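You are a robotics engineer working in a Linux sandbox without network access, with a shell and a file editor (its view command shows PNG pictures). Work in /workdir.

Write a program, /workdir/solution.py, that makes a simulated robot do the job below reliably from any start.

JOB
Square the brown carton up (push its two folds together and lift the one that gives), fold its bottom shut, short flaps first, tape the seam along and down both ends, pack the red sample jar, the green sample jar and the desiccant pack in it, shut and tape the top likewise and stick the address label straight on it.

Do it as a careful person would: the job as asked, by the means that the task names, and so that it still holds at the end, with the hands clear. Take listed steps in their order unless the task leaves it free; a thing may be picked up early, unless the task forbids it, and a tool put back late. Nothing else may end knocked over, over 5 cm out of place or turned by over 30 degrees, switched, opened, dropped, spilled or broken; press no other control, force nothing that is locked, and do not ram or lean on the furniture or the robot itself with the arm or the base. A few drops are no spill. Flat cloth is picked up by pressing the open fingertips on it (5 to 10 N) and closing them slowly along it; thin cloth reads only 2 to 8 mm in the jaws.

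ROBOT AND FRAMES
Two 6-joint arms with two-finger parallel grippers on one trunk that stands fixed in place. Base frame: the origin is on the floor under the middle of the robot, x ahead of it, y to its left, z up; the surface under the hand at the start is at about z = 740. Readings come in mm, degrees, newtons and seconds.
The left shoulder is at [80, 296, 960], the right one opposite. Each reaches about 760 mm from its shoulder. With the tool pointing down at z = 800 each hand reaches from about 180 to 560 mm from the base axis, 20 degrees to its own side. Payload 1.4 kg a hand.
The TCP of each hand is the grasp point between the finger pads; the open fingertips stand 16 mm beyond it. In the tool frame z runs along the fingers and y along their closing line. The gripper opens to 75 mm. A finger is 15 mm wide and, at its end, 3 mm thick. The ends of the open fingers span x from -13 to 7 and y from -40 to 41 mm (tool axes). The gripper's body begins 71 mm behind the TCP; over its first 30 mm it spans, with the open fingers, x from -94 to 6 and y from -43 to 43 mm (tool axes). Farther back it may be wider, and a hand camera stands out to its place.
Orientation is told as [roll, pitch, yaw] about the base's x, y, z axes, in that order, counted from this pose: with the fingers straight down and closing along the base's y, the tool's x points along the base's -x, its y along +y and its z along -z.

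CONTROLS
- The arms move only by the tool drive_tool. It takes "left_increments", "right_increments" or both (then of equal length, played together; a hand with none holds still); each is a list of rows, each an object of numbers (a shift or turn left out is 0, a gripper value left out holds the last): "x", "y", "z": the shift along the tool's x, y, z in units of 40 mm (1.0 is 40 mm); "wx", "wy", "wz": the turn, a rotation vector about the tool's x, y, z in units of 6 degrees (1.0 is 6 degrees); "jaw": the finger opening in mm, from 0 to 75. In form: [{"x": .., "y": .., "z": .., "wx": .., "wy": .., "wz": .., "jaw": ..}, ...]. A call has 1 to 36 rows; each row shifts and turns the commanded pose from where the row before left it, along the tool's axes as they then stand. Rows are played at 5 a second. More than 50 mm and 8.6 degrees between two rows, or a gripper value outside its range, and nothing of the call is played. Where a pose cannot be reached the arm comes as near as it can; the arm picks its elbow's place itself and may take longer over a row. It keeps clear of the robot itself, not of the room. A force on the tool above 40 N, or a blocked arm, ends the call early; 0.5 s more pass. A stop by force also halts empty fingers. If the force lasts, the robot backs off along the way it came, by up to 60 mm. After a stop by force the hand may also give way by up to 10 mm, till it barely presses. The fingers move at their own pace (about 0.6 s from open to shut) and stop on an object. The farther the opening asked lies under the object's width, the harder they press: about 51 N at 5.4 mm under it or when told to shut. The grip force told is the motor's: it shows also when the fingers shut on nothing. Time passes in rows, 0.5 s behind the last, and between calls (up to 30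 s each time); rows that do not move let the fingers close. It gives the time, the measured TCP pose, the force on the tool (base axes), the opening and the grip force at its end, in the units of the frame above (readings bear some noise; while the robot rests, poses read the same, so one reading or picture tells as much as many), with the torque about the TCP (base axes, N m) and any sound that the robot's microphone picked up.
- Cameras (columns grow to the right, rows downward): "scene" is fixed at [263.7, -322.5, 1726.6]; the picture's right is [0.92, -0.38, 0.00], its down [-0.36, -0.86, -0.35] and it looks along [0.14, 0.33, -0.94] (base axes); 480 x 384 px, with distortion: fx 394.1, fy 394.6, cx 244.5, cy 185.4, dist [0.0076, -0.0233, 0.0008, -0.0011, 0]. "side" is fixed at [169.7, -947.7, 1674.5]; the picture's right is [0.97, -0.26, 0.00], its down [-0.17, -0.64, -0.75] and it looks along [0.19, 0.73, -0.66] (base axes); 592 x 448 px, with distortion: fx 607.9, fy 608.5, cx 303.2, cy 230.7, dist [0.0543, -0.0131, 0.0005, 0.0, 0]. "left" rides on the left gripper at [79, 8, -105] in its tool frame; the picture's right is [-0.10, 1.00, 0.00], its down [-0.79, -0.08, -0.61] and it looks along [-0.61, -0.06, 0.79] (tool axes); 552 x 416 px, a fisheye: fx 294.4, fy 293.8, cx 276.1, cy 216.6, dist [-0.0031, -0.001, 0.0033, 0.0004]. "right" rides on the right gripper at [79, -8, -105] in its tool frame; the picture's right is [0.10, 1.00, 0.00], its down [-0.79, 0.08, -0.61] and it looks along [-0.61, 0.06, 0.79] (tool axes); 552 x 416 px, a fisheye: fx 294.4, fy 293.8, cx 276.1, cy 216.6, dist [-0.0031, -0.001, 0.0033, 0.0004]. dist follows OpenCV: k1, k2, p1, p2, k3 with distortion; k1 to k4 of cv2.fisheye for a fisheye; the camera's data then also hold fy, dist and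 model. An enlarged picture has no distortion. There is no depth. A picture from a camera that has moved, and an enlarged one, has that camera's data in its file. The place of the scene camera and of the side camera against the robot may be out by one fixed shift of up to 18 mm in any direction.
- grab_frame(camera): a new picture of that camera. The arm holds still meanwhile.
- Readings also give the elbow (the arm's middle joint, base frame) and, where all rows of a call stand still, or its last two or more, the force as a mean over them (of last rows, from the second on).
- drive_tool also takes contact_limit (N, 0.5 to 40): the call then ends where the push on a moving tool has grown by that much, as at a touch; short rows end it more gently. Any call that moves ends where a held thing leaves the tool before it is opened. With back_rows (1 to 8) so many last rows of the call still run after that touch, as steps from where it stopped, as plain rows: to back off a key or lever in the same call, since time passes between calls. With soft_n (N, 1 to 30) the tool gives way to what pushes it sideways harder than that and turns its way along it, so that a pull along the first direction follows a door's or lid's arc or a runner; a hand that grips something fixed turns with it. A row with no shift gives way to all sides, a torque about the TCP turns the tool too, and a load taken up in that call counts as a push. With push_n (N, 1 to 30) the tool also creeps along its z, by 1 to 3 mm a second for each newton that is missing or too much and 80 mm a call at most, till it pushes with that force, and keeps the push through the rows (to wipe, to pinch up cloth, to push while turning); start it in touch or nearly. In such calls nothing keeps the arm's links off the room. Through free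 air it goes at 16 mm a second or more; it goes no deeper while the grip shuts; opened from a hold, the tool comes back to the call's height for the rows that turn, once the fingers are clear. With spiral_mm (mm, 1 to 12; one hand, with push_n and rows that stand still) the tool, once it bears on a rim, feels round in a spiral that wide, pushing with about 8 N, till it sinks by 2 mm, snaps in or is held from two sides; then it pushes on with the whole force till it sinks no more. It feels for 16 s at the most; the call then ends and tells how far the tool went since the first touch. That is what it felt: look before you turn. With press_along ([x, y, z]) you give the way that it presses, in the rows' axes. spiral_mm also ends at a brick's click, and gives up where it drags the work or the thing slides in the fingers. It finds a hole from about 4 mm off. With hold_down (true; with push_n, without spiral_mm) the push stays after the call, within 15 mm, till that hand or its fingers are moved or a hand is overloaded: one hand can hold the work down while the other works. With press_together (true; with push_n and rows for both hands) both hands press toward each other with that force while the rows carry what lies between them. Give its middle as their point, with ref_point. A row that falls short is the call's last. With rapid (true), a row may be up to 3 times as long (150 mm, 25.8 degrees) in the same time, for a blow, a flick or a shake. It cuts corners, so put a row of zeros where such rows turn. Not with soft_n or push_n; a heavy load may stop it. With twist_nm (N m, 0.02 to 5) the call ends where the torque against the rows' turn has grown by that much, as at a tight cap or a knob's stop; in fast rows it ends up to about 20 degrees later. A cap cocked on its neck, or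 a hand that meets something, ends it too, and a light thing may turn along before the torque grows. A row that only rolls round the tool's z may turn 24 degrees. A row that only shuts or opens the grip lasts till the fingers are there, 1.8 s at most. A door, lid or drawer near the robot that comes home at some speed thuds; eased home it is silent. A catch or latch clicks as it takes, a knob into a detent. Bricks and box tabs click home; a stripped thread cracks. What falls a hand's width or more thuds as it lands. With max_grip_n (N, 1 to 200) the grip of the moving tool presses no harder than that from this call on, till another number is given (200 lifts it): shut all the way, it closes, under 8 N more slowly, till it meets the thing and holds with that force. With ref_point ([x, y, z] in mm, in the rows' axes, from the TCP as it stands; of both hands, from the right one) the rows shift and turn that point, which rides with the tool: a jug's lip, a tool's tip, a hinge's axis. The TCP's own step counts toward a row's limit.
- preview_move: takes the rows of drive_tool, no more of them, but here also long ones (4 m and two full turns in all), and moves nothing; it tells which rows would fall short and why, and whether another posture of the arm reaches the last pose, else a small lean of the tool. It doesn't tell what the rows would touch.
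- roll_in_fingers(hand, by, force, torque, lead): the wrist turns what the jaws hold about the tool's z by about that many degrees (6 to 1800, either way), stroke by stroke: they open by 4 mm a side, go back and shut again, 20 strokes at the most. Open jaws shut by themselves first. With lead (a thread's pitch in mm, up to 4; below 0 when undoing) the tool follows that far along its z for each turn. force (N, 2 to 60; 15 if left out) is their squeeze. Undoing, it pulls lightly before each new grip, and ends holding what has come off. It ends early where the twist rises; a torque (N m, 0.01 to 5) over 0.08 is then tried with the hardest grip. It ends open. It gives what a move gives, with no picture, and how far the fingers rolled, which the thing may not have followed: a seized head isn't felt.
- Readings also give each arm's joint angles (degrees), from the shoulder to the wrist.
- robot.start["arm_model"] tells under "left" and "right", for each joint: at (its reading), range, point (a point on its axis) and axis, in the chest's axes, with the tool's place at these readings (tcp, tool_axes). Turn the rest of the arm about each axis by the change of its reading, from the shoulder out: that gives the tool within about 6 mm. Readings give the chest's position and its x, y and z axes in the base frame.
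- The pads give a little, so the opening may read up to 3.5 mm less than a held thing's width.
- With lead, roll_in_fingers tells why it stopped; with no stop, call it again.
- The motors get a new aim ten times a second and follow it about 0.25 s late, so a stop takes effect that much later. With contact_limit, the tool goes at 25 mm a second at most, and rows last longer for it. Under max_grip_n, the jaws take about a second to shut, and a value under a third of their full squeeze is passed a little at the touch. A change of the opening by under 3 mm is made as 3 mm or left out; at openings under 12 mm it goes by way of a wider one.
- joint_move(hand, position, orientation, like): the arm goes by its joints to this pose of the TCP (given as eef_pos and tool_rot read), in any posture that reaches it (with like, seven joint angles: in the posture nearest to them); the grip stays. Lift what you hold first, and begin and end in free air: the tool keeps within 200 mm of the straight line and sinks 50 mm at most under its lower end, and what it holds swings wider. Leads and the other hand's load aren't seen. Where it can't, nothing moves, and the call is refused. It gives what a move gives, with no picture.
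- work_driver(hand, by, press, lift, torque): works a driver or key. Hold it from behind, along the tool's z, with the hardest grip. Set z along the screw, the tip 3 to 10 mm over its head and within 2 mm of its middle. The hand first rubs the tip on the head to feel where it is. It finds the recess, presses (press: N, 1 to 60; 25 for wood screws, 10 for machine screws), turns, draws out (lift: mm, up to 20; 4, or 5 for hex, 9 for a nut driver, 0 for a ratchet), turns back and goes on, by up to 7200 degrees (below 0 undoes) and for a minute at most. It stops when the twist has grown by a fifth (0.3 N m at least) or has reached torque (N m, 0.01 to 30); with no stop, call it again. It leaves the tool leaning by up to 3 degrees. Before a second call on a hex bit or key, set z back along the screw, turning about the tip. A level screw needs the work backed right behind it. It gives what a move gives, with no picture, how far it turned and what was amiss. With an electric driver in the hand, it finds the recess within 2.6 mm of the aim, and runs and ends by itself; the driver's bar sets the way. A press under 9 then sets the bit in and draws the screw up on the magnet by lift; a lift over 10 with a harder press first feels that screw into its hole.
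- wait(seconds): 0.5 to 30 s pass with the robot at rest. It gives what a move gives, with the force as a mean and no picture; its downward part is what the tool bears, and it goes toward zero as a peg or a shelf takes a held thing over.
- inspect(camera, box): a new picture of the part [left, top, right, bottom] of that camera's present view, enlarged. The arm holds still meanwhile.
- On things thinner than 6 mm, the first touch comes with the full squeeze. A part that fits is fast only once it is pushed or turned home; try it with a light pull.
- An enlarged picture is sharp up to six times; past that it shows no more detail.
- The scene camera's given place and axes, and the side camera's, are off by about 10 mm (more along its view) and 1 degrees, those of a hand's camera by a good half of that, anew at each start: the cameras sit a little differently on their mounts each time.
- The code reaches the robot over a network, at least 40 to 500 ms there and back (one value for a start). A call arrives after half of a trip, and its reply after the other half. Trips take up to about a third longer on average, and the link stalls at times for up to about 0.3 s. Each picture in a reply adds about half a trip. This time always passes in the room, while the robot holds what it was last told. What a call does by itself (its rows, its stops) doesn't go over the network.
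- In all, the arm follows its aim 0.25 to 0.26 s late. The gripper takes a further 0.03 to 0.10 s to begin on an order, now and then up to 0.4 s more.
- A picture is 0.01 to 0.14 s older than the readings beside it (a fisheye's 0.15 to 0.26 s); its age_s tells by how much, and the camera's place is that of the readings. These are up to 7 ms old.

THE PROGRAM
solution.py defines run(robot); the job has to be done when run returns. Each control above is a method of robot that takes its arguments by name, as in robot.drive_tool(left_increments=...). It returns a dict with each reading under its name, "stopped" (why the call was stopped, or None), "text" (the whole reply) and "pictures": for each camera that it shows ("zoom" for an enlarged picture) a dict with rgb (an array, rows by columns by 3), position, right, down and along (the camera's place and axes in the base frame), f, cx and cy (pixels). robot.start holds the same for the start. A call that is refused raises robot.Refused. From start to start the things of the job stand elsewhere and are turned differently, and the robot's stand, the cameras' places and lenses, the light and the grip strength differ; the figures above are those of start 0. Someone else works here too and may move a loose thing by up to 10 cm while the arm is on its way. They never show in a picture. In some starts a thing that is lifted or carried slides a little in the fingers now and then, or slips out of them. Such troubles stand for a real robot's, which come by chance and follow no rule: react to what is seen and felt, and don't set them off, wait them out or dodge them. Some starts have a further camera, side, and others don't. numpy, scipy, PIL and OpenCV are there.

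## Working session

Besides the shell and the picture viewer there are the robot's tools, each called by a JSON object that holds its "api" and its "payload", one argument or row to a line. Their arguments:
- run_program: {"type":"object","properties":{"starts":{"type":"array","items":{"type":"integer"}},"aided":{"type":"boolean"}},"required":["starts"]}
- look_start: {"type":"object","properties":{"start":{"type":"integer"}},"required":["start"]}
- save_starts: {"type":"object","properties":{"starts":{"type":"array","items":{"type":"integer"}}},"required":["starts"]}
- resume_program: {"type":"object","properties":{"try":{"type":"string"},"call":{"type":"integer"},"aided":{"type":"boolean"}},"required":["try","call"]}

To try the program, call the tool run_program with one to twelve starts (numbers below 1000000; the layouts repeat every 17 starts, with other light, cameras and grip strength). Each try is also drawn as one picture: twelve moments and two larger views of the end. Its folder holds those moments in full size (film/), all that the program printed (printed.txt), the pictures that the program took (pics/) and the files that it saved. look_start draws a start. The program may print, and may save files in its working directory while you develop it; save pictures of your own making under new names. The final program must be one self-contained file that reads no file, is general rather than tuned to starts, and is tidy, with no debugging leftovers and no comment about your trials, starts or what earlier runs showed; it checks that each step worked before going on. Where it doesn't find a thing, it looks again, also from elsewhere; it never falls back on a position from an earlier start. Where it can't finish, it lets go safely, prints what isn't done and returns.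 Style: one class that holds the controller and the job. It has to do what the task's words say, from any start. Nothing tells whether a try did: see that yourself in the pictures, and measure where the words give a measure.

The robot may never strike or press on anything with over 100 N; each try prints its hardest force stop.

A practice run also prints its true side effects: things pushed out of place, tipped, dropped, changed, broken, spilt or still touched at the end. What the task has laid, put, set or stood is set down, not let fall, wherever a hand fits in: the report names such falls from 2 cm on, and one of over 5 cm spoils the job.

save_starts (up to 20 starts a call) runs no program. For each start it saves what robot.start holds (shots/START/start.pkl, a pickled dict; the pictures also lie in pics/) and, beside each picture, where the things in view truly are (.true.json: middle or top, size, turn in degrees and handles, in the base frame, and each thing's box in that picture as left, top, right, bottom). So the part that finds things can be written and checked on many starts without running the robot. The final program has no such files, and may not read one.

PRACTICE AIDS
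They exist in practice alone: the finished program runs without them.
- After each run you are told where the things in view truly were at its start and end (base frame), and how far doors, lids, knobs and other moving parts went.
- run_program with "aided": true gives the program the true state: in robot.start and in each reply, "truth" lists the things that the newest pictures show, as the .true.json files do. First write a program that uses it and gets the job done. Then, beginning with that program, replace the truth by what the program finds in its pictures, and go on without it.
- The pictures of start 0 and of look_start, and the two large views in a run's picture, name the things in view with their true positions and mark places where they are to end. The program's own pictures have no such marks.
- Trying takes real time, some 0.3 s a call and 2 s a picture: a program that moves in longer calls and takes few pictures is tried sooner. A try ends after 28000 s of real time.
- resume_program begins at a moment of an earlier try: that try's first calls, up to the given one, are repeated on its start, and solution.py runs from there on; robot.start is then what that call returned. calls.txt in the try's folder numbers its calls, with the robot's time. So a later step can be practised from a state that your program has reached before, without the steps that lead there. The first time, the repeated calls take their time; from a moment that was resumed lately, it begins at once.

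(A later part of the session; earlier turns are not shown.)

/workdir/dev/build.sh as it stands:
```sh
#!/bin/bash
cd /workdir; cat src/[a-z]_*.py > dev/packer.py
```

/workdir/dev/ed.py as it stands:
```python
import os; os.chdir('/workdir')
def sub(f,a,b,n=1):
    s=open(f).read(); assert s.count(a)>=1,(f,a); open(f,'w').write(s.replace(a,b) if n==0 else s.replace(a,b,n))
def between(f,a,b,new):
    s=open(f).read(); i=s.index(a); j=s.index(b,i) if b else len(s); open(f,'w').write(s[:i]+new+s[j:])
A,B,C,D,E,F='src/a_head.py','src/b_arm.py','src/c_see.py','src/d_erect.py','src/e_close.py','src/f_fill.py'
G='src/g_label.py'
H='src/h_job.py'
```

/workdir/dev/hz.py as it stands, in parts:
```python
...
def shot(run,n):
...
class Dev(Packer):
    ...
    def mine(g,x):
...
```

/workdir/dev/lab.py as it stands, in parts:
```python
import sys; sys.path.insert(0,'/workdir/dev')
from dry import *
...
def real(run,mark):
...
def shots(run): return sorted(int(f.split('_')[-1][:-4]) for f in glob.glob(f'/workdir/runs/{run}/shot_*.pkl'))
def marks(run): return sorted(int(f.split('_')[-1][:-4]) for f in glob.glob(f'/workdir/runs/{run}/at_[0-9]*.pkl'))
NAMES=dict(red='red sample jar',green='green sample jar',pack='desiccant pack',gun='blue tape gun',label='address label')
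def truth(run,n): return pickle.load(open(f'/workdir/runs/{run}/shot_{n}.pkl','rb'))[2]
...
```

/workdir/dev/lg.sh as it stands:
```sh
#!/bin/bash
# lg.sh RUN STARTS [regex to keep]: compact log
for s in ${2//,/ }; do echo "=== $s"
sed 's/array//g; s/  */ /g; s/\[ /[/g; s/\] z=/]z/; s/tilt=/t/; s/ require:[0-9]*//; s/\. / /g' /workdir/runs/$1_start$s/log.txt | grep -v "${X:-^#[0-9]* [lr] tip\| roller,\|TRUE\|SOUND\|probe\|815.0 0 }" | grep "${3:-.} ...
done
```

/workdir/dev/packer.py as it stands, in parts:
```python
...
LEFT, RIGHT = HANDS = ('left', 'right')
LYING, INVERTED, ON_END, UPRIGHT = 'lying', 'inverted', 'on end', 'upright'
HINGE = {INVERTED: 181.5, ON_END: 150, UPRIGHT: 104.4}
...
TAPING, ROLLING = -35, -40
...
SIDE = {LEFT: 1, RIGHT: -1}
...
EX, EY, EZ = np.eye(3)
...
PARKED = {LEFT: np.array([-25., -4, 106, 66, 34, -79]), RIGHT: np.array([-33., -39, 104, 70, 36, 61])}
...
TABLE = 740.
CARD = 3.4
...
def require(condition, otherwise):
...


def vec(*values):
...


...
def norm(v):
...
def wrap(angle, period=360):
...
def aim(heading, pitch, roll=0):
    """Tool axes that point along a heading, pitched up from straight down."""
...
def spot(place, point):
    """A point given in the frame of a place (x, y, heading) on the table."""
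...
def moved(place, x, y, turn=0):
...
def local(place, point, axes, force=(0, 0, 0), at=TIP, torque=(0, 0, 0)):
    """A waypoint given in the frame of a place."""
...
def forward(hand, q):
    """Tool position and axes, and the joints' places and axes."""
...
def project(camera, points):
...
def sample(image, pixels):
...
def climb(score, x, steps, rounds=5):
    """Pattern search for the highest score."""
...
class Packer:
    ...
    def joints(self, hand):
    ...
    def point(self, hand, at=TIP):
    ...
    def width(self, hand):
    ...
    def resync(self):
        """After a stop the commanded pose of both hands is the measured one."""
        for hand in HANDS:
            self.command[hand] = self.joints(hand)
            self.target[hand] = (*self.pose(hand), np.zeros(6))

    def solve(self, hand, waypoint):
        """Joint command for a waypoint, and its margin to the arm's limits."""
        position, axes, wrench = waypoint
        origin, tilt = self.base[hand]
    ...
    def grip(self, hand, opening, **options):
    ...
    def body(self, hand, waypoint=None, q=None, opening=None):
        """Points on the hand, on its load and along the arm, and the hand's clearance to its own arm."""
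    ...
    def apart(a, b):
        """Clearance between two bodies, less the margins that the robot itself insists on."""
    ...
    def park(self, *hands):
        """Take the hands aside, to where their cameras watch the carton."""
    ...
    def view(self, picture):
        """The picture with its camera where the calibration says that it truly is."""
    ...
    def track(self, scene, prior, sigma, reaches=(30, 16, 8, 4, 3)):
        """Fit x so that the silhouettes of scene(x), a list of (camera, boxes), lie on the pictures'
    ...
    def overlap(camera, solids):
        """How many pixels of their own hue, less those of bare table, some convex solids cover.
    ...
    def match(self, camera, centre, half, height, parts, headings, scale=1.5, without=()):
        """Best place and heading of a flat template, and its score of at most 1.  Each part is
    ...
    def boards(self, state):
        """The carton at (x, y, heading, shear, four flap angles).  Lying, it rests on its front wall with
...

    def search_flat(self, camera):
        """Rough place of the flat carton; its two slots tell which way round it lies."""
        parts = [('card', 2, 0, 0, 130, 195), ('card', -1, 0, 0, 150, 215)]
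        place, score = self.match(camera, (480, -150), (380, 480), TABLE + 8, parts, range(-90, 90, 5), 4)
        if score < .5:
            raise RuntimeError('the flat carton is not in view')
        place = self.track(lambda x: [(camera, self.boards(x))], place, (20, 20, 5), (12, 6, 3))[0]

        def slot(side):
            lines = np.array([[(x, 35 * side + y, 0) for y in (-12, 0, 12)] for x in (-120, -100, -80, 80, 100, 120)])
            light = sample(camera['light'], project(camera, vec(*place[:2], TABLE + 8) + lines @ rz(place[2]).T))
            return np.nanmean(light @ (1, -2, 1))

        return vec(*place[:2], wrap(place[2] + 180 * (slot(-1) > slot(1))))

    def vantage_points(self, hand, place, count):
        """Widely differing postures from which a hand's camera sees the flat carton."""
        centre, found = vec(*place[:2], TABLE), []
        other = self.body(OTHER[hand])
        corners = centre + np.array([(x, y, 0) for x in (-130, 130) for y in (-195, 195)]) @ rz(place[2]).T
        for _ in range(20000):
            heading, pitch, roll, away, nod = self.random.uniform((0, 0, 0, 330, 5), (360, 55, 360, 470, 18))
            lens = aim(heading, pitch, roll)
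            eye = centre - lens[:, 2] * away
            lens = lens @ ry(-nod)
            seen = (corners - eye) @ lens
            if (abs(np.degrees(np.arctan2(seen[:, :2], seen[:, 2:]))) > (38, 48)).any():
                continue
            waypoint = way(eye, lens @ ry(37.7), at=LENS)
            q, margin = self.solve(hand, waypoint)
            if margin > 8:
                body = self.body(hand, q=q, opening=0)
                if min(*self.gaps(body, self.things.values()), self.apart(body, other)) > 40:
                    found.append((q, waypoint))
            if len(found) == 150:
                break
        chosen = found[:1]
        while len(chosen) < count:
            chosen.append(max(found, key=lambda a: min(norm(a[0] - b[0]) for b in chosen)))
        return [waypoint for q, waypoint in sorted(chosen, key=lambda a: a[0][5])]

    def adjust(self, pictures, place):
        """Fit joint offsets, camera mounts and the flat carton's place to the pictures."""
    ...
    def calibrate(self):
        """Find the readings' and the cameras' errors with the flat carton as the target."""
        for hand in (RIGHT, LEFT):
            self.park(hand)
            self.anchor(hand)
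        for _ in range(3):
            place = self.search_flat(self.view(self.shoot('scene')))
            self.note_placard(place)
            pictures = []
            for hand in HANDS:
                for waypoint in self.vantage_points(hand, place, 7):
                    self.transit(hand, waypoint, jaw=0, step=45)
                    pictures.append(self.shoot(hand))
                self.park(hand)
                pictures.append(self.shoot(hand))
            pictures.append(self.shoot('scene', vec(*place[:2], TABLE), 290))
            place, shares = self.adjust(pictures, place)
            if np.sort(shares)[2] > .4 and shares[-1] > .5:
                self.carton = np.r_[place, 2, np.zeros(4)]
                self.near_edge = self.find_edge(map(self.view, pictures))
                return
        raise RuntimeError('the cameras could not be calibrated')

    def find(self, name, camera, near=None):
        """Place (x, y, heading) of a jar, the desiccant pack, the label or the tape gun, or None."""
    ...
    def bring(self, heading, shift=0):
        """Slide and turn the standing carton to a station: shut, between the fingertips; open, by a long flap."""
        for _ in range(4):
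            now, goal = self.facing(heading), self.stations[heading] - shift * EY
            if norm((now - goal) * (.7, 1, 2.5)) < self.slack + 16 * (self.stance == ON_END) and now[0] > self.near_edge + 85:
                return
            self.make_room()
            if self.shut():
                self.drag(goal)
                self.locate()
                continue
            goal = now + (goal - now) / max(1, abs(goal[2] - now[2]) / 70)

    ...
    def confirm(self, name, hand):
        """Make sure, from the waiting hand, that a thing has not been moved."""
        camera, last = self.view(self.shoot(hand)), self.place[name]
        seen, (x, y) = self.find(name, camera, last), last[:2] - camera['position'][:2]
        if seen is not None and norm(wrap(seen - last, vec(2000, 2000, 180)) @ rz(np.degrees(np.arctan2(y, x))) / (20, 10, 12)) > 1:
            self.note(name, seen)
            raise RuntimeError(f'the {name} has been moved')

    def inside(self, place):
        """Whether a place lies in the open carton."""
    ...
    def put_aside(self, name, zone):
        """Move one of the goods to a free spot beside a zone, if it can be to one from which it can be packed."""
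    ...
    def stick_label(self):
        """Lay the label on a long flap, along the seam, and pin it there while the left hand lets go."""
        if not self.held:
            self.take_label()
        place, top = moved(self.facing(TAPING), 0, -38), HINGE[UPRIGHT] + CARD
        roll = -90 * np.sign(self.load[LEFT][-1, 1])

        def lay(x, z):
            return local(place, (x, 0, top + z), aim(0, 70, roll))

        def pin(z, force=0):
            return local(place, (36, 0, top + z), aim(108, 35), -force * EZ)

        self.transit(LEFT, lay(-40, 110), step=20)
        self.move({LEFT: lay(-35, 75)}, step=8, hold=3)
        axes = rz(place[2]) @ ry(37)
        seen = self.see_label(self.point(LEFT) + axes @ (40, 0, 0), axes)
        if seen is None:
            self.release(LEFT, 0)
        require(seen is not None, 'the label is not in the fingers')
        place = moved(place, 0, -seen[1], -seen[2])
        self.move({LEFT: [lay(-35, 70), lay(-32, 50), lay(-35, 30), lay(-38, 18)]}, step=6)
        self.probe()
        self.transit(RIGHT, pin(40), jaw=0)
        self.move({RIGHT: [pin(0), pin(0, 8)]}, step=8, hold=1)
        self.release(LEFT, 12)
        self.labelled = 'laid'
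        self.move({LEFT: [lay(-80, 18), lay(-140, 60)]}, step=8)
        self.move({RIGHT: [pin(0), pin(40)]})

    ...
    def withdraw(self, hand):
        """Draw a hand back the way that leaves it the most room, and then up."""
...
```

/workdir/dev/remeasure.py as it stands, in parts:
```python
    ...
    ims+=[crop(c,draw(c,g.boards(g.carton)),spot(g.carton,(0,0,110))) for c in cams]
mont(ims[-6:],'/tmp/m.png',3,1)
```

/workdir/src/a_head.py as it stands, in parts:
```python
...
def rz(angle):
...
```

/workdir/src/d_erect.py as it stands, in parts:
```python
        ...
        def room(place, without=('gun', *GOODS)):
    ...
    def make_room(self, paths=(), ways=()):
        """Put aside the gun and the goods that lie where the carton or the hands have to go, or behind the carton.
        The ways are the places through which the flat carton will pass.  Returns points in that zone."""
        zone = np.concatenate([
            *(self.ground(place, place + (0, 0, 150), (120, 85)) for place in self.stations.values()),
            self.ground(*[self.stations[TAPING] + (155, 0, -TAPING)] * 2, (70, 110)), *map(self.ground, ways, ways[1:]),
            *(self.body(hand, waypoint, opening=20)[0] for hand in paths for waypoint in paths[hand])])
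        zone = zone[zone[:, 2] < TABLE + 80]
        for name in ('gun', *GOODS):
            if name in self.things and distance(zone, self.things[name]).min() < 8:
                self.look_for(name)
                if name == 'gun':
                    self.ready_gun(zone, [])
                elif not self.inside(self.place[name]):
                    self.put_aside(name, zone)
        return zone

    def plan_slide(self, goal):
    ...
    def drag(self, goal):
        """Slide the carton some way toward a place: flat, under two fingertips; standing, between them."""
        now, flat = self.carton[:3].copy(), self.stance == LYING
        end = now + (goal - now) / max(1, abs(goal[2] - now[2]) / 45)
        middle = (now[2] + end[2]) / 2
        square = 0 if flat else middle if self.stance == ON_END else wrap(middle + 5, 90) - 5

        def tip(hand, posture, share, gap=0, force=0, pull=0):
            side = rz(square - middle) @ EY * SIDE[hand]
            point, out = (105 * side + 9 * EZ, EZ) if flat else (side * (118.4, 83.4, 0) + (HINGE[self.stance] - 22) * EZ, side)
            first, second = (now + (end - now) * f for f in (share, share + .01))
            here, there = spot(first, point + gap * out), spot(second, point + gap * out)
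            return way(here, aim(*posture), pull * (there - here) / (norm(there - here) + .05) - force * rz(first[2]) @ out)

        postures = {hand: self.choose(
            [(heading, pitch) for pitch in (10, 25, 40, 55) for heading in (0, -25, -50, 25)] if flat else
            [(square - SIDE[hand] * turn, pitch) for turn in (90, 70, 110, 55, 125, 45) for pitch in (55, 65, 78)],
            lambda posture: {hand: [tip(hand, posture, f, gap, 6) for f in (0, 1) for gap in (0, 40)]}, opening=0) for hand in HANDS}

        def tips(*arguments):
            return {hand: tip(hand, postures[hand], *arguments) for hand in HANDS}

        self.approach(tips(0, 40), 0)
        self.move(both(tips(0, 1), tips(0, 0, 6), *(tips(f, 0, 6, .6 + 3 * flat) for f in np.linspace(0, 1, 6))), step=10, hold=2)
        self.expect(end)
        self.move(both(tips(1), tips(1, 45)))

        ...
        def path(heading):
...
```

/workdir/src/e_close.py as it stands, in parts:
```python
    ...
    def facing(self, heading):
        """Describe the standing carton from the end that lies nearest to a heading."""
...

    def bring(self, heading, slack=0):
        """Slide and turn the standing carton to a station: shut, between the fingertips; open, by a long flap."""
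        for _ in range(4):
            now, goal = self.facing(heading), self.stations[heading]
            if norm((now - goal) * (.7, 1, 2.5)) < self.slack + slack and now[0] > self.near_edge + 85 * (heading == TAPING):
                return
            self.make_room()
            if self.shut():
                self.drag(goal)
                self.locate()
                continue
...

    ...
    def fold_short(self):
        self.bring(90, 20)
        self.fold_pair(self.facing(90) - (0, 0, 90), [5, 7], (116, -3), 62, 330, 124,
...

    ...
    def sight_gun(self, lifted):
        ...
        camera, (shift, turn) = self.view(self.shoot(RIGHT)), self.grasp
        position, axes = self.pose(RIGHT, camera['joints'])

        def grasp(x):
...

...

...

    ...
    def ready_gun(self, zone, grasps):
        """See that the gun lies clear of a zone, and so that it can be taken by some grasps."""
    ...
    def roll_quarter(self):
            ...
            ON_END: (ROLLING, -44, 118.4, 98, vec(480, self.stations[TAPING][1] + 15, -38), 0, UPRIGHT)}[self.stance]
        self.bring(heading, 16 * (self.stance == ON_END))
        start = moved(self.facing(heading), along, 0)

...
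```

```bash
cd /workdir; W=210 bash dev/lg.sh 090 6,12 | cut -c1-260 | head -70
```

```text
=== 6
 >calibrate
gauge [-1 7.8 -179.5] >survey
#45 seen [542 -182 -156 3 3 1 3 1] | [542.1 -181.9 -245.5]z746 t0? >open_flat
#49 TROUBLE the gun has been moved open_flat:1198 make_room:1092 ready_gun:1437 shift_gun:1409 take_gun:1375 confirm:1575
#50 snap [542.1 -181.9 -245.5]z746 t0?
#58 seen [542 -182 -156 3 4 1 3 1] | [542.1 -181.9 -245.5]z746 t0? >open_flat
#62 TROUBLE the gun has been moved open_flat:1198 make_room:1092 ready_gun:1437 shift_gun:1409 take_gun:1375 confirm:1575
#63 snap [542.1 -181.9 -245.5]z746 t0?
#71 seen [542 -182 -156 3 4 2 3 1] | [542.1 -181.9 -245.5]z746 t0? >open_flat
#118 seen [450 -185 -158 3 4 2 2 1] | [634.1 -178.6 -247.5]z746 t0? >open_flat
#129 seen [454 -178 -112 1 11 0 -2 4] | [630.6 -185.6 -202.5]z746 t0? >open_flat
#140 seen [458 -167 -68 -1 11 -2 -3 4] | [626.2 -196.6 -157.5]z746 t0? >open_flat
#151 seen [459 -163 -21 -3 8 -4 -3 3] | [624.8 -201.1 -110.5]z746 t0? >open_flat
#162 seen [454 -163 1 -2 9 -7 -1 2] | [629.8 -200.1 -88.5]z746 t0? >open_flat
#177 seen [458 -156 1 -2 9 -8 -1 2] | [625.8 -206.6 -88.5]z746 t0? >open_flat
#188 seen [448 -166 0 -2 8 -9 0 2] | [635.7 -197.6 -89.5]z746 t0? >open_flat
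#194 STOP stopped in row 12 (left hand): the force on the tool passed its limit at 40 N (the readings are from after the stop); the commanded pose is now the me
#194 TROUBLE stopped in row 12 (left hand): the force on the tool passed its limit at 40 N (the readings are from after the stop); the commanded pose is open_flat:1202 open_tube:1153 move:390 play:364 drive:348
#195 snap [635.8 -205.6 -90.5]z746 t0
#205 seen [448 -158 -1 -2 9 -10 -1 1] | [635.8 -205.6 -90.5]z746 t0? >open_flat
Not done: squaring the carton up, taping the bottom, packing the goods, taping the top, sticking the label on, putting the tape gun back
== end call 208 t=409.1
=== 12
 >calibrate
gauge [-0.5 2 0.8] >survey
#45 seen [542 -163 84 1 -1 2 0 1] |  >open_flat
#94 seen [488 -190 40 1 0 1 0 1] |  >open_flat
#107 SHORT left hand out of reach, approached as far as the arm can: row 14 (row 14: the arm would meet the other arm; short by 38.0 mm and 5.0 degrees)
#107 TROUBLE a move fell short open_flat:1199 drag:1135 approach:556 transit:514 play:364 drive:348
#108 snap 
#110 SHORT left hand out of reach, approached as far as the arm can: row 2 (row 2: the arm would meet the other arm; short by 3.0 mm and 0.0 degrees)
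#110 TROUBLE a move fell short recover:1802 withdraw:1786 move:390 play:364 drive:348
#111 snap 
#113 SHORT left hand out of reach, approached as far as the arm can: row 1 (row 1: the arm would meet the other arm; short by 9.0 mm and 0.0 degrees)
#113 TROUBLE a move fell short recover:1802 withdraw:1786 move:390 play:364 drive:348
#114 snap 
#116 SHORT left hand out of reach, approached as far as the arm can: row 1 (row 1: the arm would meet the other arm; short by 9.0 mm and 0.0 degrees)
#116 TROUBLE a move fell short recover:1802 withdraw:1786 move:390 play:364 drive:348
#117 snap 
#119 SHORT left hand out of reach, approached as far as the arm can: row 1 (row 1: the arm would meet the other arm; short by 9.0 mm and 0.0 degrees)
#119 TROUBLE a move fell short recover:1802 withdraw:1786 move:390 play:364 drive:348
#120 snap 
#122 SHORT left hand out of reach, approached as far as the arm can: row 1 (row 1: the arm would meet the other arm; short by 9.0 mm and 0.0 degrees)
#122 TROUBLE a move fell short recover:1802 withdraw:1786 move:390 play:364 drive:348
#123 snap 
halted
== end call 123 t=267.6
```

```bash
cd /workdir; cat > /tmp/e.py <<'X'
import sys; sys.path.insert(0,'/workdir/dev')
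from ed import *
sub(E,"def bring(self, heading, slack=0):","def bring(self, heading, shift=0, slack=0):")
sub(E,"self.facing(heading), self.stations[heading]\n","self.facing(heading), self.stations[heading] - shift * EY\n")
sub(E,"self.bring(90, 20)","self.bring(90, slack=20)")
sub(E,"self.bring(heading, 16 *","self.bring(heading, slack=16 *")
X
python3 /tmp/e.py; bash dev/build.sh; cat > /tmp/a.py <<'X'
import sys; sys.path.insert(0,"/workdir/dev")
from lab import *
g=real('090_start12','trouble107'); print(g.carton)
for h in HANDS: print(h,g.command[h].round(),g.joints(h).round(),g.point(h).round(), forward(h,g.command[h])[2].round().tolist())
a,b=g.body(LEFT),g.body(RIGHT)
print(g.apart(a,b), [[round(cdist(u,v).min(initial=999)) for v in b[:3]] for u in a[:3]])
print(g.offset)
X
python3 /tmp/a.py 2>&1 | tail; sed -n 94,108p runs/090_start12/calls.txt | cut -c1-200
```

```text
[ 487.7 -190.    40.4    1.1   -0.2    1.1   -0.     0.9]
left [32. 33. 88. 16. 98.  0.] [32. 33. 88. 16. 98.  0.] [533.  41. 876.] [[60.0, 300.0, 960.0], [77.0, 290.0, 960.0], [200.0, 214.0, 1181.0], [405.0, 88.0, 1104.0], [447.0, 62.0, 1049.0], [447.0, 62.0, 1049.0]]
right [ 62.  63.  40.  60. 107.  46.] [ 62.  63.  40.  60. 107.  46.] [332. 176. 817.] [[60.0, -300.0, 960.0], [69.0, -282.0, 960.0], [178.0, -73.0, 1078.0], [295.0, 151.0, 1078.0], [304.0, 169.0, 1006.0], [304.0, 169.0, 1006.0]]
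-73.11499350651385 [[11, 999, 139], [999, 999, 999], [121, 999, 59]]
{'left': array([-0.5, -0.2, -0.3,  1.9, -0. ,  2.5]), 'right': array([ 0.7, -1.1,  0.1,  0.6,  1.1, -0.9])}
94 216.2 s grab_frame
95 221.9 s drive_tool
96 222.2 s grab_frame
97 225.8 s drive_tool
98 226.0 s grab_frame
99 228.9 s drive_tool
100 230.9 s drive_tool
101 232.9 s drive_tool
102 241.7 s drive_tool
103 243.4 s drive_tool
104 245.9 s drive_tool
105 247.4 s drive_tool
106 249.5 s drive_tool
107 253.8 s drive_tool
108 254.2 s inspect
```

```bash
cd /workdir; cat > /tmp/b.py <<'X'
import sys; sys.path.insert(0,"/workdir/dev")
from lab import *
for run in ['089_start0','089_start1','089_start3','089_start4','089_start5']+[f'090_start{s}' for s in (2,6,7,8,9,10,12,13)]:
    m=marks(run)[0]; g=real(run,m); place=g.gauge[1]
    N=[n for n in shots(run)][:18]
    o=[]
    for n in N:
        c=g.view(hz.shot(run,n))
        def slot(side):
            lines = np.array([[(x, 35 * side + y, 8) for y in (-10, 0, 10)] for x in (-120, -100, -80, 80, 100, 120)])
            return np.nanmean(sample(c['light'], project(c, spot(place,lines))) @ (1, -2, 1))
        o.append(round(100*(slot(1)-slot(-1))))
    print(run,place.round(),o)
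X
python3 /tmp/b.py 2>&1 | tail -14
```

```text
089_start0 [ 403. -156.   -1.] [96, 218, 92, 46, 2, 97, 256, 44, -35, 158, -14, -10, 55, 173, 121, 166, 165, 184]
089_start1 [ 526. -191.    1.] [96, 73, 139, 50, 43, 60, 49, 99, -19, 38, 140, 138, 50, 138, 95, 129, 102, 160]
089_start3 [ 417. -211.  -41.] [131, 66, 296, 107, 28, 102, 40, 169, -28, 43, 187, -33, 3, 177, 67, 23, 132, 241]
089_start4 [ 511. -171.   -4.] [153, 124, 75, 10, 7, 88, 41, 55, -28, 277, -37, 21, 205, 192, 122, 57, 116, 235]
089_start5 [ 459. -198.    0.] [127, 104, 99, -6, 73, 108, 68, 55, -23, 2, 150, 212, -5, 138, 67, 154, 138, 215]
090_start2 [ 531. -282.   17.] [150, 73, 77, -58, 23, 39, 25, 104, -6, 190, 165, 193, 99, 205, 200, 57, 146, 232]
090_start6 [ 542. -182. -155.] [-96, -56, -104, 19, 46, -232, -26, -22, 21, -262, -28, -156, -141, -131, 27, -221, -159, -221]
090_start7 [ 427. -250.    1.] [123, 99, -6, 57, -10, -56, 189, 63, -15, 70, 124, 222, 118, 29, 68, 38, 121, 235]
090_start8 [ 404. -171.   17.] [83, 41, 91, 78, 25, 5, 8, 207, -18, 198, 200, 14, 182, -2, -8, 160, 148, 159]
090_start9 [ 499. -271.   -4.] [137, 89, 44, -17, 2, 118, 71, 57, -12, 100, 86, 139, -13, 26, 163, 131, 122, 214]
090_start10 [ 341. -111.    2.] [180, 244, 104, 0, -73, 223, 260, 66, -44, -32, 172, 46, 212, 21, 253, -36, 204, 269]
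090_start12 [ 542. -163.   84.] [142, 217, 26, 91, -52, 123, 109, 170, -11, 183, 150, 116, -31, 288, 130, 246, 91, 204]
090_start13 [ 503. -300.   -0.] [93, 126, -1, 33, 233, -5, 117, 27, -6, -1, 45, 88, 54, 214, 63, 74, 143, 163]
```

```bash
cd /workdir; cat > /tmp/e.py <<'X'
import sys; sys.path.insert(0,'/workdir/dev')
from ed import *
between(C,"    def search_flat","    def vantage_points",'''    def search_flat(self, camera):
        """Rough place of the flat carton."""
        parts = [('card', 2, 0, 0, 130, 195), ('card', -1, 0, 0, 150, 215)]
        place, score = self.match(camera, (480, -150), (380, 480), TABLE + 8, parts, range(-90, 90, 5), 4)
        require(score > .5, 'the flat carton is not in view')
        return self.track(lambda x: [(camera, self.boards(x))], place, (20, 20, 5), (12, 6, 3))[0]

    @staticmethod
    def wrong_way_round(cameras, place):
        """The dark slots between the flat carton's upper flaps belong to the left of its middle."""
        lines = np.array([[[(x, side + y, 8) for y in (-10, 0, 10)] for side in (35, -35)] for x in (-120, -100, -80, 80, 100, 120)])
        return np.nansum([sample(camera['light'], project(camera, spot(place, lines))) @ (1, -2, 1) @ (1, -1) for camera in cameras]) < 0

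''')
sub(C,"""            place, shares = self.adjust(pictures, place)
""","""            place, shares = self.adjust(pictures, place)
            if self.wrong_way_round(map(self.view, pictures), place):
                place, shares = self.adjust(pictures, vec(*place[:2], wrap(place[2] + 180)))
""")
sub(D,"""                if name == 'gun':
                    self.ready_gun(zone, [])
                elif not self.inside(self.place[name]):
                    self.put_aside(name, zone)
""","""                if name == 'gun':
                    self.ready_gun(zone, [])
                elif not self.inside(self.place[name]):
                    self.put_aside(name, zone)
                self.park()
""")
sub(H,"""        for hand in HANDS:
            if norm(self.command[hand] - PARKED[hand]) > 8:
                if hand != holder and self.jaw[hand] == 0 and self.width(hand) > 1.5:
                    self.grip(hand, 40)
                self.withdraw(hand)
""","""        for hand in HANDS:
            if norm(self.command[hand] - PARKED[hand]) > 8:
                if hand != holder and self.jaw[hand] == 0 and self.width(hand) > 1.5:
                    self.grip(hand, 40)
                with suppress(RuntimeError):
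                    self.withdraw(hand)
""")
X
python3 /tmp/e.py; bash dev/build.sh; cat > /tmp/a.py <<'X'
import sys; sys.path.insert(0,"/workdir/dev")
from lab import *
run='090_start6'; g=real(run,45); print(g.place['gun'],[n for n in shots(run) if 30<n<80])
g.gauge=(g.gauge[0], g.gauge[1]+(0,0,180))
last=g.place['gun']
ims=[]
for n in [n for n in shots(run) if 38<n<80]:
    p=hz.shot(run,n)
    if p['name']!=RIGHT: continue
    c=g.view(p); f=g.find('gun',c,last); t=truth(run,n).get('blue tape gun')
    print(n,f,None if not t else (g.mine((*t['handles'][0][:2],t['yaw'])).round(),t['n']),c['position'].round())
    if n in (47,49,62): cv2.imwrite(f'/tmp/g{n}.png',p['rgb'][...,::-1])
X
python3 /tmp/a.py 2>&1 | tail -14
```

```text
[ 417.5 -502.    -4. ] [31, 33, 35, 37, 38, 39, 41, 43, 44, 45, 47, 49, 56, 57, 58, 60, 62, 69, 70, 71, 73, 75]
41 [ 418.5 -502.5   -4. ] (array([ 425., -506.,   -2.]), 41) [ 286. -431. 1085.]
45 None (array([ 425., -506.,   -2.]), 41) [ 150. -234. 1253.]
47 [ 416.5 -501.    -4.2] (array([ 425., -506.,   -2.]), 47) [ 374. -455. 1021.]
49 [ 394.5 -503.    -2.8] (array([ 425., -506.,   -2.]), 49) [ 310. -504.  906.]
58 [ 418.5 -497.5   -2.8] (array([ 425., -506.,   -2.]), 52) [ 151. -233. 1253.]
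60 [ 415.5 -501.    -4. ] (array([ 425., -506.,   -2.]), 60) [ 351. -453. 1022.]
62 [ 394.5 -503.5   -3.2] (array([ 425., -506.,   -2.]), 62) [ 312. -503.  904.]
71 [ 415.5 -497.    -2.8] (array([ 425., -506.,   -2.]), 65) [ 150. -233. 1254.]
73 [ 416.5 -501.    -4. ] (array([ 425., -506.,   -2.]), 73) [ 355. -452. 1022.]
75 [ 400.5 -504.    -3.8] (array([ 425., -506.,   -2.]), 75) [ 315. -502.  905.]
```

```bash
cd /workdir; cat > /tmp/a.py <<'X'
import sys; sys.path.insert(0,"/workdir/dev")
from lab import *
run='090_start6'; g=real(run,45); last=g.place['gun']
ims=[]
for n in (49,):
    c=g.view(hz.shot(run,n)); f=g.find('gun',c,last); im=c['rgb'][...,::-1].copy()
    for pl,col in ((last,(0,255,0)),(f,(0,0,255))):
        print(g.overlap(c,[(hue, spot(pl, p)) for hue, p in SOLIDS['gun']]))
        for hue,p in SOLIDS['gun']: cv2.polylines(im,[cv2.convexHull(project(c,spot(pl,p)).astype(np.int32))],True,col)
    print(climb(lambda x: g.overlap(c, [(hue, spot(x, p)) for hue, p in SOLIDS['gun']]), last, (8,8,4)))
    cv2.imwrite('/tmp/m.png',im)
X
python3 /tmp/a.py 2>&1 | tail -4
```

```text
5610.966193568194
8002.49440639501
(array([ 394.5, -503. ,   -2.8]), 8002.49440639501)
```

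View /tmp/m.png

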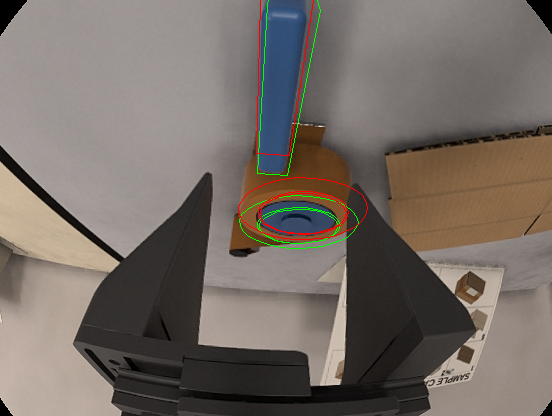

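```bash
cd /workdir; cat > /tmp/e.py <<'X'
import sys; sys.path.insert(0,'/workdir/dev')
from ed import *
sub(F,"""        if seen is not None and norm(wrap(seen - last, vec(2000, 2000, 180)) @ rz(np.degrees(np.arctan2(y, x))) / (20, 10, 12)) > 1:""",
"""        doubt = 34 if name == 'gun' else 20, 10, 12
        if seen is not None and norm(wrap(seen - last, vec(2000, 2000, 180)) @ rz(np.degrees(np.arctan2(y, x))) / doubt) > 1:""")
X
python3 /tmp/e.py; W=200 bash dev/lg.sh 090 7 'TROUBLE\|STOP\|SHORT\|CRASH\|label\| -> \|tape\|seen' | sed -n '8,60p'; W=200 bash dev/lg.sh 090 8,9 'label\|TROUBLE' | cut -c1-200
```

```text
#124 seen [438 -228 88 98 4 48 -5 0] | fbf=-4 lbf=45 rw=83 [438.2 -226.5 -92.2]z871 t90 >fold_short
#136 seen [443 -229 87 93 3 82 -2 85] | lbf=91 rbf=94 rw=88 [443.2 -228.5 -93.2]z871 t90 >fold_far
#154 seen [449 -234 88 93 41 82 -2 88] | bbf=38 lbf=88 rbf=92 rw=88 [450.3 -233.4 -93.2]z871 t90 >fold_near
#168 seen [456 -152 145 92 41 27 41 36] | bbf=38 fbf=38 lbf=88 rbf=88 [456.1 -150.8 -35.2]z871 t90? >press_long
#179 seen [448 -151 -33 91 50 49 50 46] | bbf=49 fbf=48 lbf=88 rbf=88 [448.1 -149.9 -33.2]z871 t90? >tape
#250 seen [451 -151 -33 91 90 90 90 90] | bbf=90 fbf=90 lbf=90 rbf=90 [451.1 -150.3 -33.2]z871 t90? >inspect_tape
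 tape [34 32 30 31]
 tape [90 85 86 87]
 tape [58 56 53 59 59 58 54 58 60 27 1 -3 0 -2 -2 -2 60 67 69]
#256 seen [451 -151 -33 92 90 90 90 90] | bbf=90 fbf=90 lbf=90 rbf=90 [451.1 -150.3 -33.2]z871 t90? >tape
#303 seen [455 -152 -32 92 90 90 90 90] | bbf=90 fbf=90 lbf=90 rbf=90 [455.1 -151.3 -32.2]z871 t90? >inspect_tape
 tape [31 28 28 32]
 tape [91 85 87 90]
 tape [57 57 53 56 57 56 58 59 63 59 63 61 62 61 59 65 65 62 70]
#309 seen [455 -153 -32 92 90 90 90 90] | bbf=90 fbf=90 lbf=90 rbf=90 [455.1 -151.3 -32.2]z871 t90? >roll_quarter
#326 seen [521 -187 -36 90 90 90 90 90] | lbf=90 [524.1 -183.8 53.8]z858 t89? >roll_quarter
#343 seen [453 -162 -34 90 0 4 3 0] | [450.8 -162.8 145.8]z792 t90? >pack
#359 seen [454 -162 -34 90 -1 4 3 0] | [450.8 -162.8 145.8]z792 t90? >pack
#374 seen [453 -162 -34 90 -1 4 3 0] | [450.8 -162.8 145.8]z792 t90? >pack
#390 seen [453 -162 -34 90 0 4 3 0] | [450.8 -162.8 145.8]z792 t90? >pack
#401 seen [459 -229 91 90 4 1 -1 4] | [458.7 -227.7 90.8]z792 t90?
#417 seen [459 -229 91 89 4 1 -1 4] | [458.7 -227.7 90.8]z792 t90? >fold_short
#429 seen [459 -229 91 90 4 80 -1 78] | ltf=71 rtf=77 [458.7 -227.7 90.8]z792 t90? >fold_far
#447 seen [461 -237 91 90 41 85 -1 92] | btf=37 ltf=84 rtf=87 [459.3 -234.7 89.8]z792 t90? >fold_near
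#461 seen [458 -155 145 89 38 85 39 92] | btf=37 ftf=37 rtf=86 [409.6 -217.9 145.8]z792 t90? >press_long
#472 seen [451 -154 -33 89 49 92 52 88] | btf=49 ftf=48 rtf=88 [450.2 -152.4 146.8]z792 t90? >tape
#519 seen [451 -153 -33 89 90 90 90 90] | ftf=90 rtf=90 [450.1 -151.9 146.8]z792 t90? >inspect_tape
 tape [32 32 33 35]
 tape [66 65 65 62]
 tape [59 56 57 58 57 57 57 61 59 59 60 61 62 62 63 65 65 65 67]
#525 seen [451 -153 -33 90 90 90 90 90] | ftf=90 rtf=90 [450.1 -151.9 146.8]z792 t90? >stick_label
#527 TROUBLE no posture fits stick_label:1714 take_label:1697 bring:1248 drag:1127 choose:544
#537 seen [451 -153 -33 90 90 90 90 90] | btf=90 ftf=90 rtf=90 [450.1 -151.9 146.8]z792 t90? >stick_label
#539 TROUBLE no posture fits stick_label:1714 take_label:1697 bring:1248 drag:1127 choose:544
#548 seen [451 -153 -33 90 90 90 90 90] | btf=90 ftf=90 rtf=90 [450.1 -151.9 146.8]z792 t90? >stick_label
#550 TROUBLE no posture fits stick_label:1714 take_label:1697 bring:1248 drag:1127 choose:544
#559 seen [451 -153 -33 90 90 90 90 90] | btf=90 ftf=90 rtf=90 [450.1 -151.9 146.8]z792 t90? >stick_label
#561 TROUBLE no posture fits stick_label:1714 take_label:1697 bring:1248 drag:1127 choose:544
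#570 seen [451 -153 -33 90 90 90 90 90] | btf=90 ftf=90 rtf=90 [450.1 -151.9 146.8]z792 t90? >stick_label
#572 TROUBLE no posture fits stick_label:1714 take_label:1697 bring:1248 drag:1127 choose:544
=== 8
 >stick_label
 label seen [36 -33 0.]
 label [465.2 -176.5 -122.5] 862.0 19 [76.0, 114.0, 0.0] >press_label
 label seen [3 33 0.]
 label [460.2 -173.5 -122.5] 845.0 0 [76.0, 114.0, 0.0]
 label [460.2 -173.5 -122.5] 845.0 0 [76.0, 114.0, 0.0]
The carton is packed, taped and labelled.
=== 9

#361 TROUBLE stopped in row 6 (right hand): the held thing left the tool; the commanded pose is now the measured one pack:1669 carry:1605 move:390 play:364 drive:348
#455 TROUBLE stopped in row 9 (right hand): the held thing left the tool; the commanded pose is now the measured one tape:1467 move:390 play:364 drive:348 >stick_label
 label seen [13 -2 0.]
 label [437.4 -262.8 -124 ] 865.0 21 [76.0, 114.0, 0.0] >press_label
 label seen [-2 0 0.]
 label [430.3 -258.9 -125 ] 845.0 0 [76.0, 114.0, 0.0]
 label [430.3 -257.9 -125 ] 845.0 0 [76.0, 114.0, 0.0]
The carton is packed, taped and labelled.
```

```bash
cd /workdir; grep -n "label seen" -B3 runs/090_start8/log.txt | head -8 | cut -c1-160; cat > /tmp/a.py <<'X'
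import sys; sys.path.insert(0,"/workdir/dev")
from lab import *
for run in ('090_start8','090_start9'):
    N=shots(run)[-14:]; print([(n,hz.shot(run,n)['name']) for n in N])
X
python3 /tmp/a.py
```

```text
155-#474 seen [ 459 -138  -36   90   90   90   90   90] | ftf=90 rtf=90 [ 458.4 -139.5  144.5] z=792 tilt=90?
156-#474 t=1053 -> stick_label
157-#487 seen [ 458 -167  -33   90   90   90   90   90] | btf=90 ftf=90 rtf=90 rw=90 [ 456.7 -169.5  147.5] z=792 tilt=90?
158:   label seen [ 36. -33.   0.]
--
161-#496  l tip=[ 426.6 -153.8  871.8] e=[ 3.2 -3.   6. ] er=[-0.4  0.2  0.4] F=[-0.7  1.3  1.2] w=0.0
162-#506 seen [ 458 -167  -33   90   90   90   90   90] | btf=90 ftf=90 rtf=90 [ 456.7 -169.5  147.5] z=792 tilt=90?
163-#506 t=1127 -> press_label
[(494, 'scene'), (504, 'scene'), (505, 'left'), (506, 'right'), (507, 'scene'), (519, 'scene'), (520, 'left'), (521, 'right'), (523, 'right'), (525, 'right'), (534, 'right'), (536, 'scene'), (537, 'left'), (538, 'right')]
[(540, 'scene'), (550, 'scene'), (551, 'left'), (552, 'right'), (553, 'scene'), (565, 'scene'), (566, 'left'), (567, 'right'), (569, 'right'), (571, 'right'), (580, 'right'), (582, 'scene'), (583, 'left'), (584, 'right')]
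```

```bash
cd /workdir; cat > /tmp/a.py <<'X'
import sys; sys.path.insert(0,"/workdir/dev")
from lab import *
ims=[hz.shot(r,n)['rgb'][...,::-1] for r,n in (('090_start8',494),('090_start9',540),('090_start8',507))]
cv2.imwrite('/tmp/m.png',np.hstack([cv2.resize(i,(480,384)) for i in ims]))
X
python3 /tmp/a.py
```

```text
(no output)
```

View /tmp/m.png

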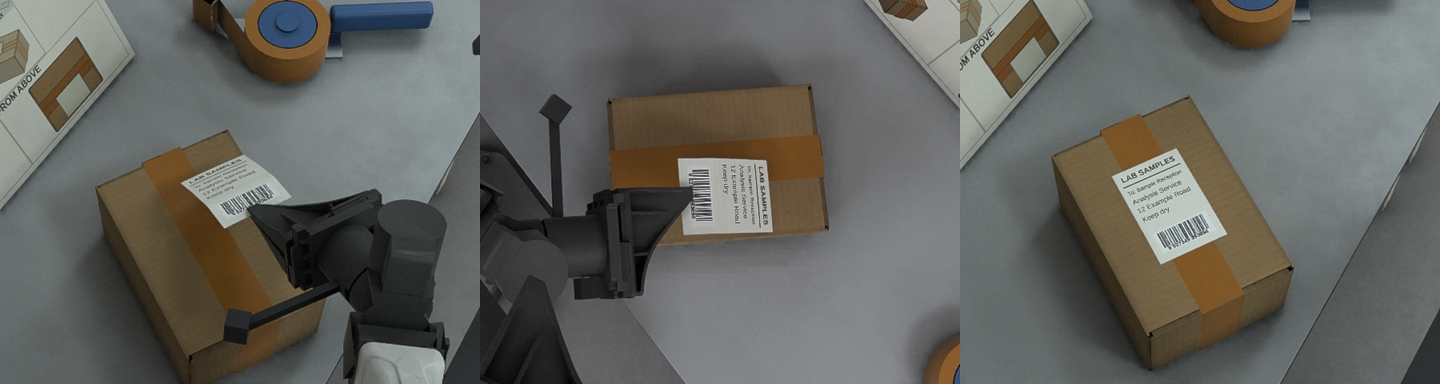

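```bash
cd /workdir; cat > /tmp/e.py <<'X'
import sys; sys.path.insert(0,'/workdir/dev')
from ed import *
sub(G,"""        place, top = moved(self.facing(TAPING), 0, -38), HINGE[UPRIGHT] + CARD
        roll =""","""        place, top = self.facing(TAPING), HINGE[UPRIGHT] + CARD
        roll =""")
sub(G,"place = moved(place, 0, -seen[1], -seen[2])","place = moved(place, 0, -38 - seen[1], -seen[2])")
X
python3 /tmp/e.py; bash dev/build.sh; cat > /tmp/a.py <<'X'
import sys; sys.path.insert(0,"/workdir/dev")
from lab import *
g=real('090_start7','trouble527'); print(g.carton,g.stations,g.place,list(g.things))
now=g.carton[:3].copy()
for hand in HANDS:
 for along in (0,-50,-80):
  o=[]
  for turn in (90,70,55,45,35):
    for pitch in (55,65,78):
        W=[local(now-(0,dy,0),(along,SIDE[hand]*(83.4+gap),HINGE[UPRIGHT]-22),aim(-SIDE[hand]*turn,pitch)) for dy in (0,50) for gap in (0,40)]
        o.append(f'{min(g.solve(hand,w)[1] for w in W):.0f}/{g.room({hand:W},opening=0):.0f}')
  print(hand,along,*o)
X
python3 /tmp/a.py
```

```text
[ 451.2 -153.2  -33.1   89.7   90.    90.    90.    90. ] {90: array([ 455., -230.,   90.]), -35: array([ 455., -150.,  -35.]), -40: array([ 540., -170.,  -40.])} {'label': array([575. ,  46. ,   0.8]), 'red': array([ 512.9, -202.9,  -34.2]), 'green': array([ 465.7, -170.4,  -34.2]), 'pack': array([ 457.9, -167.5,   91.1]), 'gun': array([ 397.5, -698.5,   22.6])} ['wall', 'placard', 'feeder', 'carton', 'gun']
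left 0 -75/-75 -83/-83 -108/-108 3/-5 19/-15 10/-14 40/-4 31/-4 22/-4 47/3 40/1 33/0 55/14 50/11 30/6
left -50 -26/-26 -35/-35 -61/-61 32/-5 22/-7 9/-5 39/11 31/11 21/8 46/17 39/16 30/9 55/20 50/19 22/15
left -80 3/-5 -10/-10 -35/-35 32/4 22/5 9/4 39/24 30/20 21/12 46/28 39/24 25/19 55/29 46/29 17/17
right 0 33/29 23/23 10/10 19/19 12/12 -6/-6 13/13 6/6 -26/-26 11/11 4/4 -33/-33 11/11 3/3 -35/-35
right -50 21/21 17/17 10/10 9/9 1/1 -29/-29 4/4 -4/-4 -57/-57 3/3 -6/-6 -65/-65 2/2 -6/-6 -69/-69
right -80 14/14 9/9 1/1 3/3 -5/-5 -53/-53 -1/-5 -9/-9 -82/-82 -3/-8 -12/-12 -96/-96 -2/-8 -11/-11 -93/-93
```

```bash
cd /workdir; sed -i 's/for turn in (90, 70, 110, 55, 125, 45) for/for turn in (90, 70, 110, 55, 125, 45, 35) for/' src/d_erect.py; bash dev/build.sh; cat dev/dryall.sh; J=1 bash dev/dryall.sh " drag\| carry [rgp]\| gun" 2>&1 | tail -30 | cut -c1-200
```

```text
#!/bin/bash
cd /workdir; bash dev/stub.sh - - "g.most=0"
export OMP_NUM_THREADS=1 OPENBLAS_NUM_THREADS=1
python3 dev/dry.py 0,1,2,3,4,5,6,7,8 > /tmp/dry1.txt 2>&1 & python3 dev/dry.py 9,10,11,12,13,14,15,16 > /tmp/dry2.txt 2>&1; wait
cat /tmp/dry1.txt /tmp/dry2.txt | grep -v "OFFSET\|== trouble\|halted${1:+\|$1}" | tr '\n' ' ' | sed "s/-- start/\n--/g; s/  */ /g; s/\. / /g; s/\[ /[/g; s/ \]/]/g; s/\.\]/]/g; s/'//g; s/tight //g; s/== end//g" | cut -c1-1000

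-- 0 roll_flap 1308 {HH: 0} roll_flap 1310 {HH: -10} fold_far 1329 {HH: -5} roll_quarter 1547 {r:reach: 4} roll_flap 1308 {HH: 2} roll_flap 1310 {HH: -4} fold_far 1329 {HH: 0} fold_pair 1299 {HH: 4} T
-- 1 The carton is packed, taped and labelled  call 311 t=1003 cpu=30 
-- 2 #3 TROUBLE no posture fits open_flat:1198 make_room:1091 ready_gun:1437 shift_gun:61 shift_gun:1409 choose:544 require:51  call 3 t=10 cpu=2 
-- 3 roll_quarter 1539 {r:reach: 3} roll_quarter 1544 {r:reach: 4} roll_quarter 1547 {r:reach: 3} The carton is packed, taped and labelled  call 306 t=982 cpu=33 
-- 4 open_tube 1165 {l:pack: 1} The carton is packed, taped and labelled  call 300 t=968 cpu=27 
-- 5 The carton is packed, taped and labelled  call 308 t=969 cpu=26 
-- 6 The carton is packed, taped and labelled  call 316 t=991 cpu=27 
-- 7 lock_tube 1187 {l:self: 2} lock_tube 1189 {l:self: 4} roll_quarter 1547 {l:feeder: 3} touch 1626 {l:pack: 0, l:reach: 4} roll_flap 1310 {l:feeder: 3} fold_far 1329 {l:feeder: 2} overbend 1314 {l:
-- 8 The carton is packed, taped and labelled  call 301 t=980 cpu=29 
-- 9 take_gun 1376 {r:reach: 4} tape 1467 {r:reach: 4} lay_gun 1403 {r:reach: 4} lay_gun 1406 {r:reach: 4} roll_quarter 1547 {r:reach: 3} take_gun 1376 {r:reach: 4} tape 1467 {r:reach: 4} lay_gun 1403
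-- 10 roll_quarter 1547 {r:reach: 4} The carton is packed, taped and labelled  call 315 t=1002 cpu=39 
-- 11 The carton is packed, taped and labelled  call 314 t=990 cpu=26 
-- 12 roll_quarter 1539 {r:reach: 3} roll_quarter 1547 {l:feeder: 1, r:reach: 3} The carton is packed, taped and labelled  call 314 t=1008 cpu=32 
-- 13 overbend 1314 {l:feeder: 1} overbend 1315 {l:feeder: 1} The carton is packed, taped and labelled  call 340 t=1081 cpu=30 
-- 14 open_tube 1165 {l:red: 0} The carton is packed, taped and labelled  call 316 t=996 cpu=26 
-- 15 #200 TROUBLE no posture fits pack:1672 put_aside:1651 draw_out:1634 touch:1623 choose:544 require:51  call 200 t=607 cpu=20 
-- 16 The carton is packed, taped and labelled  call 332 t=1045 cpu=29 
```

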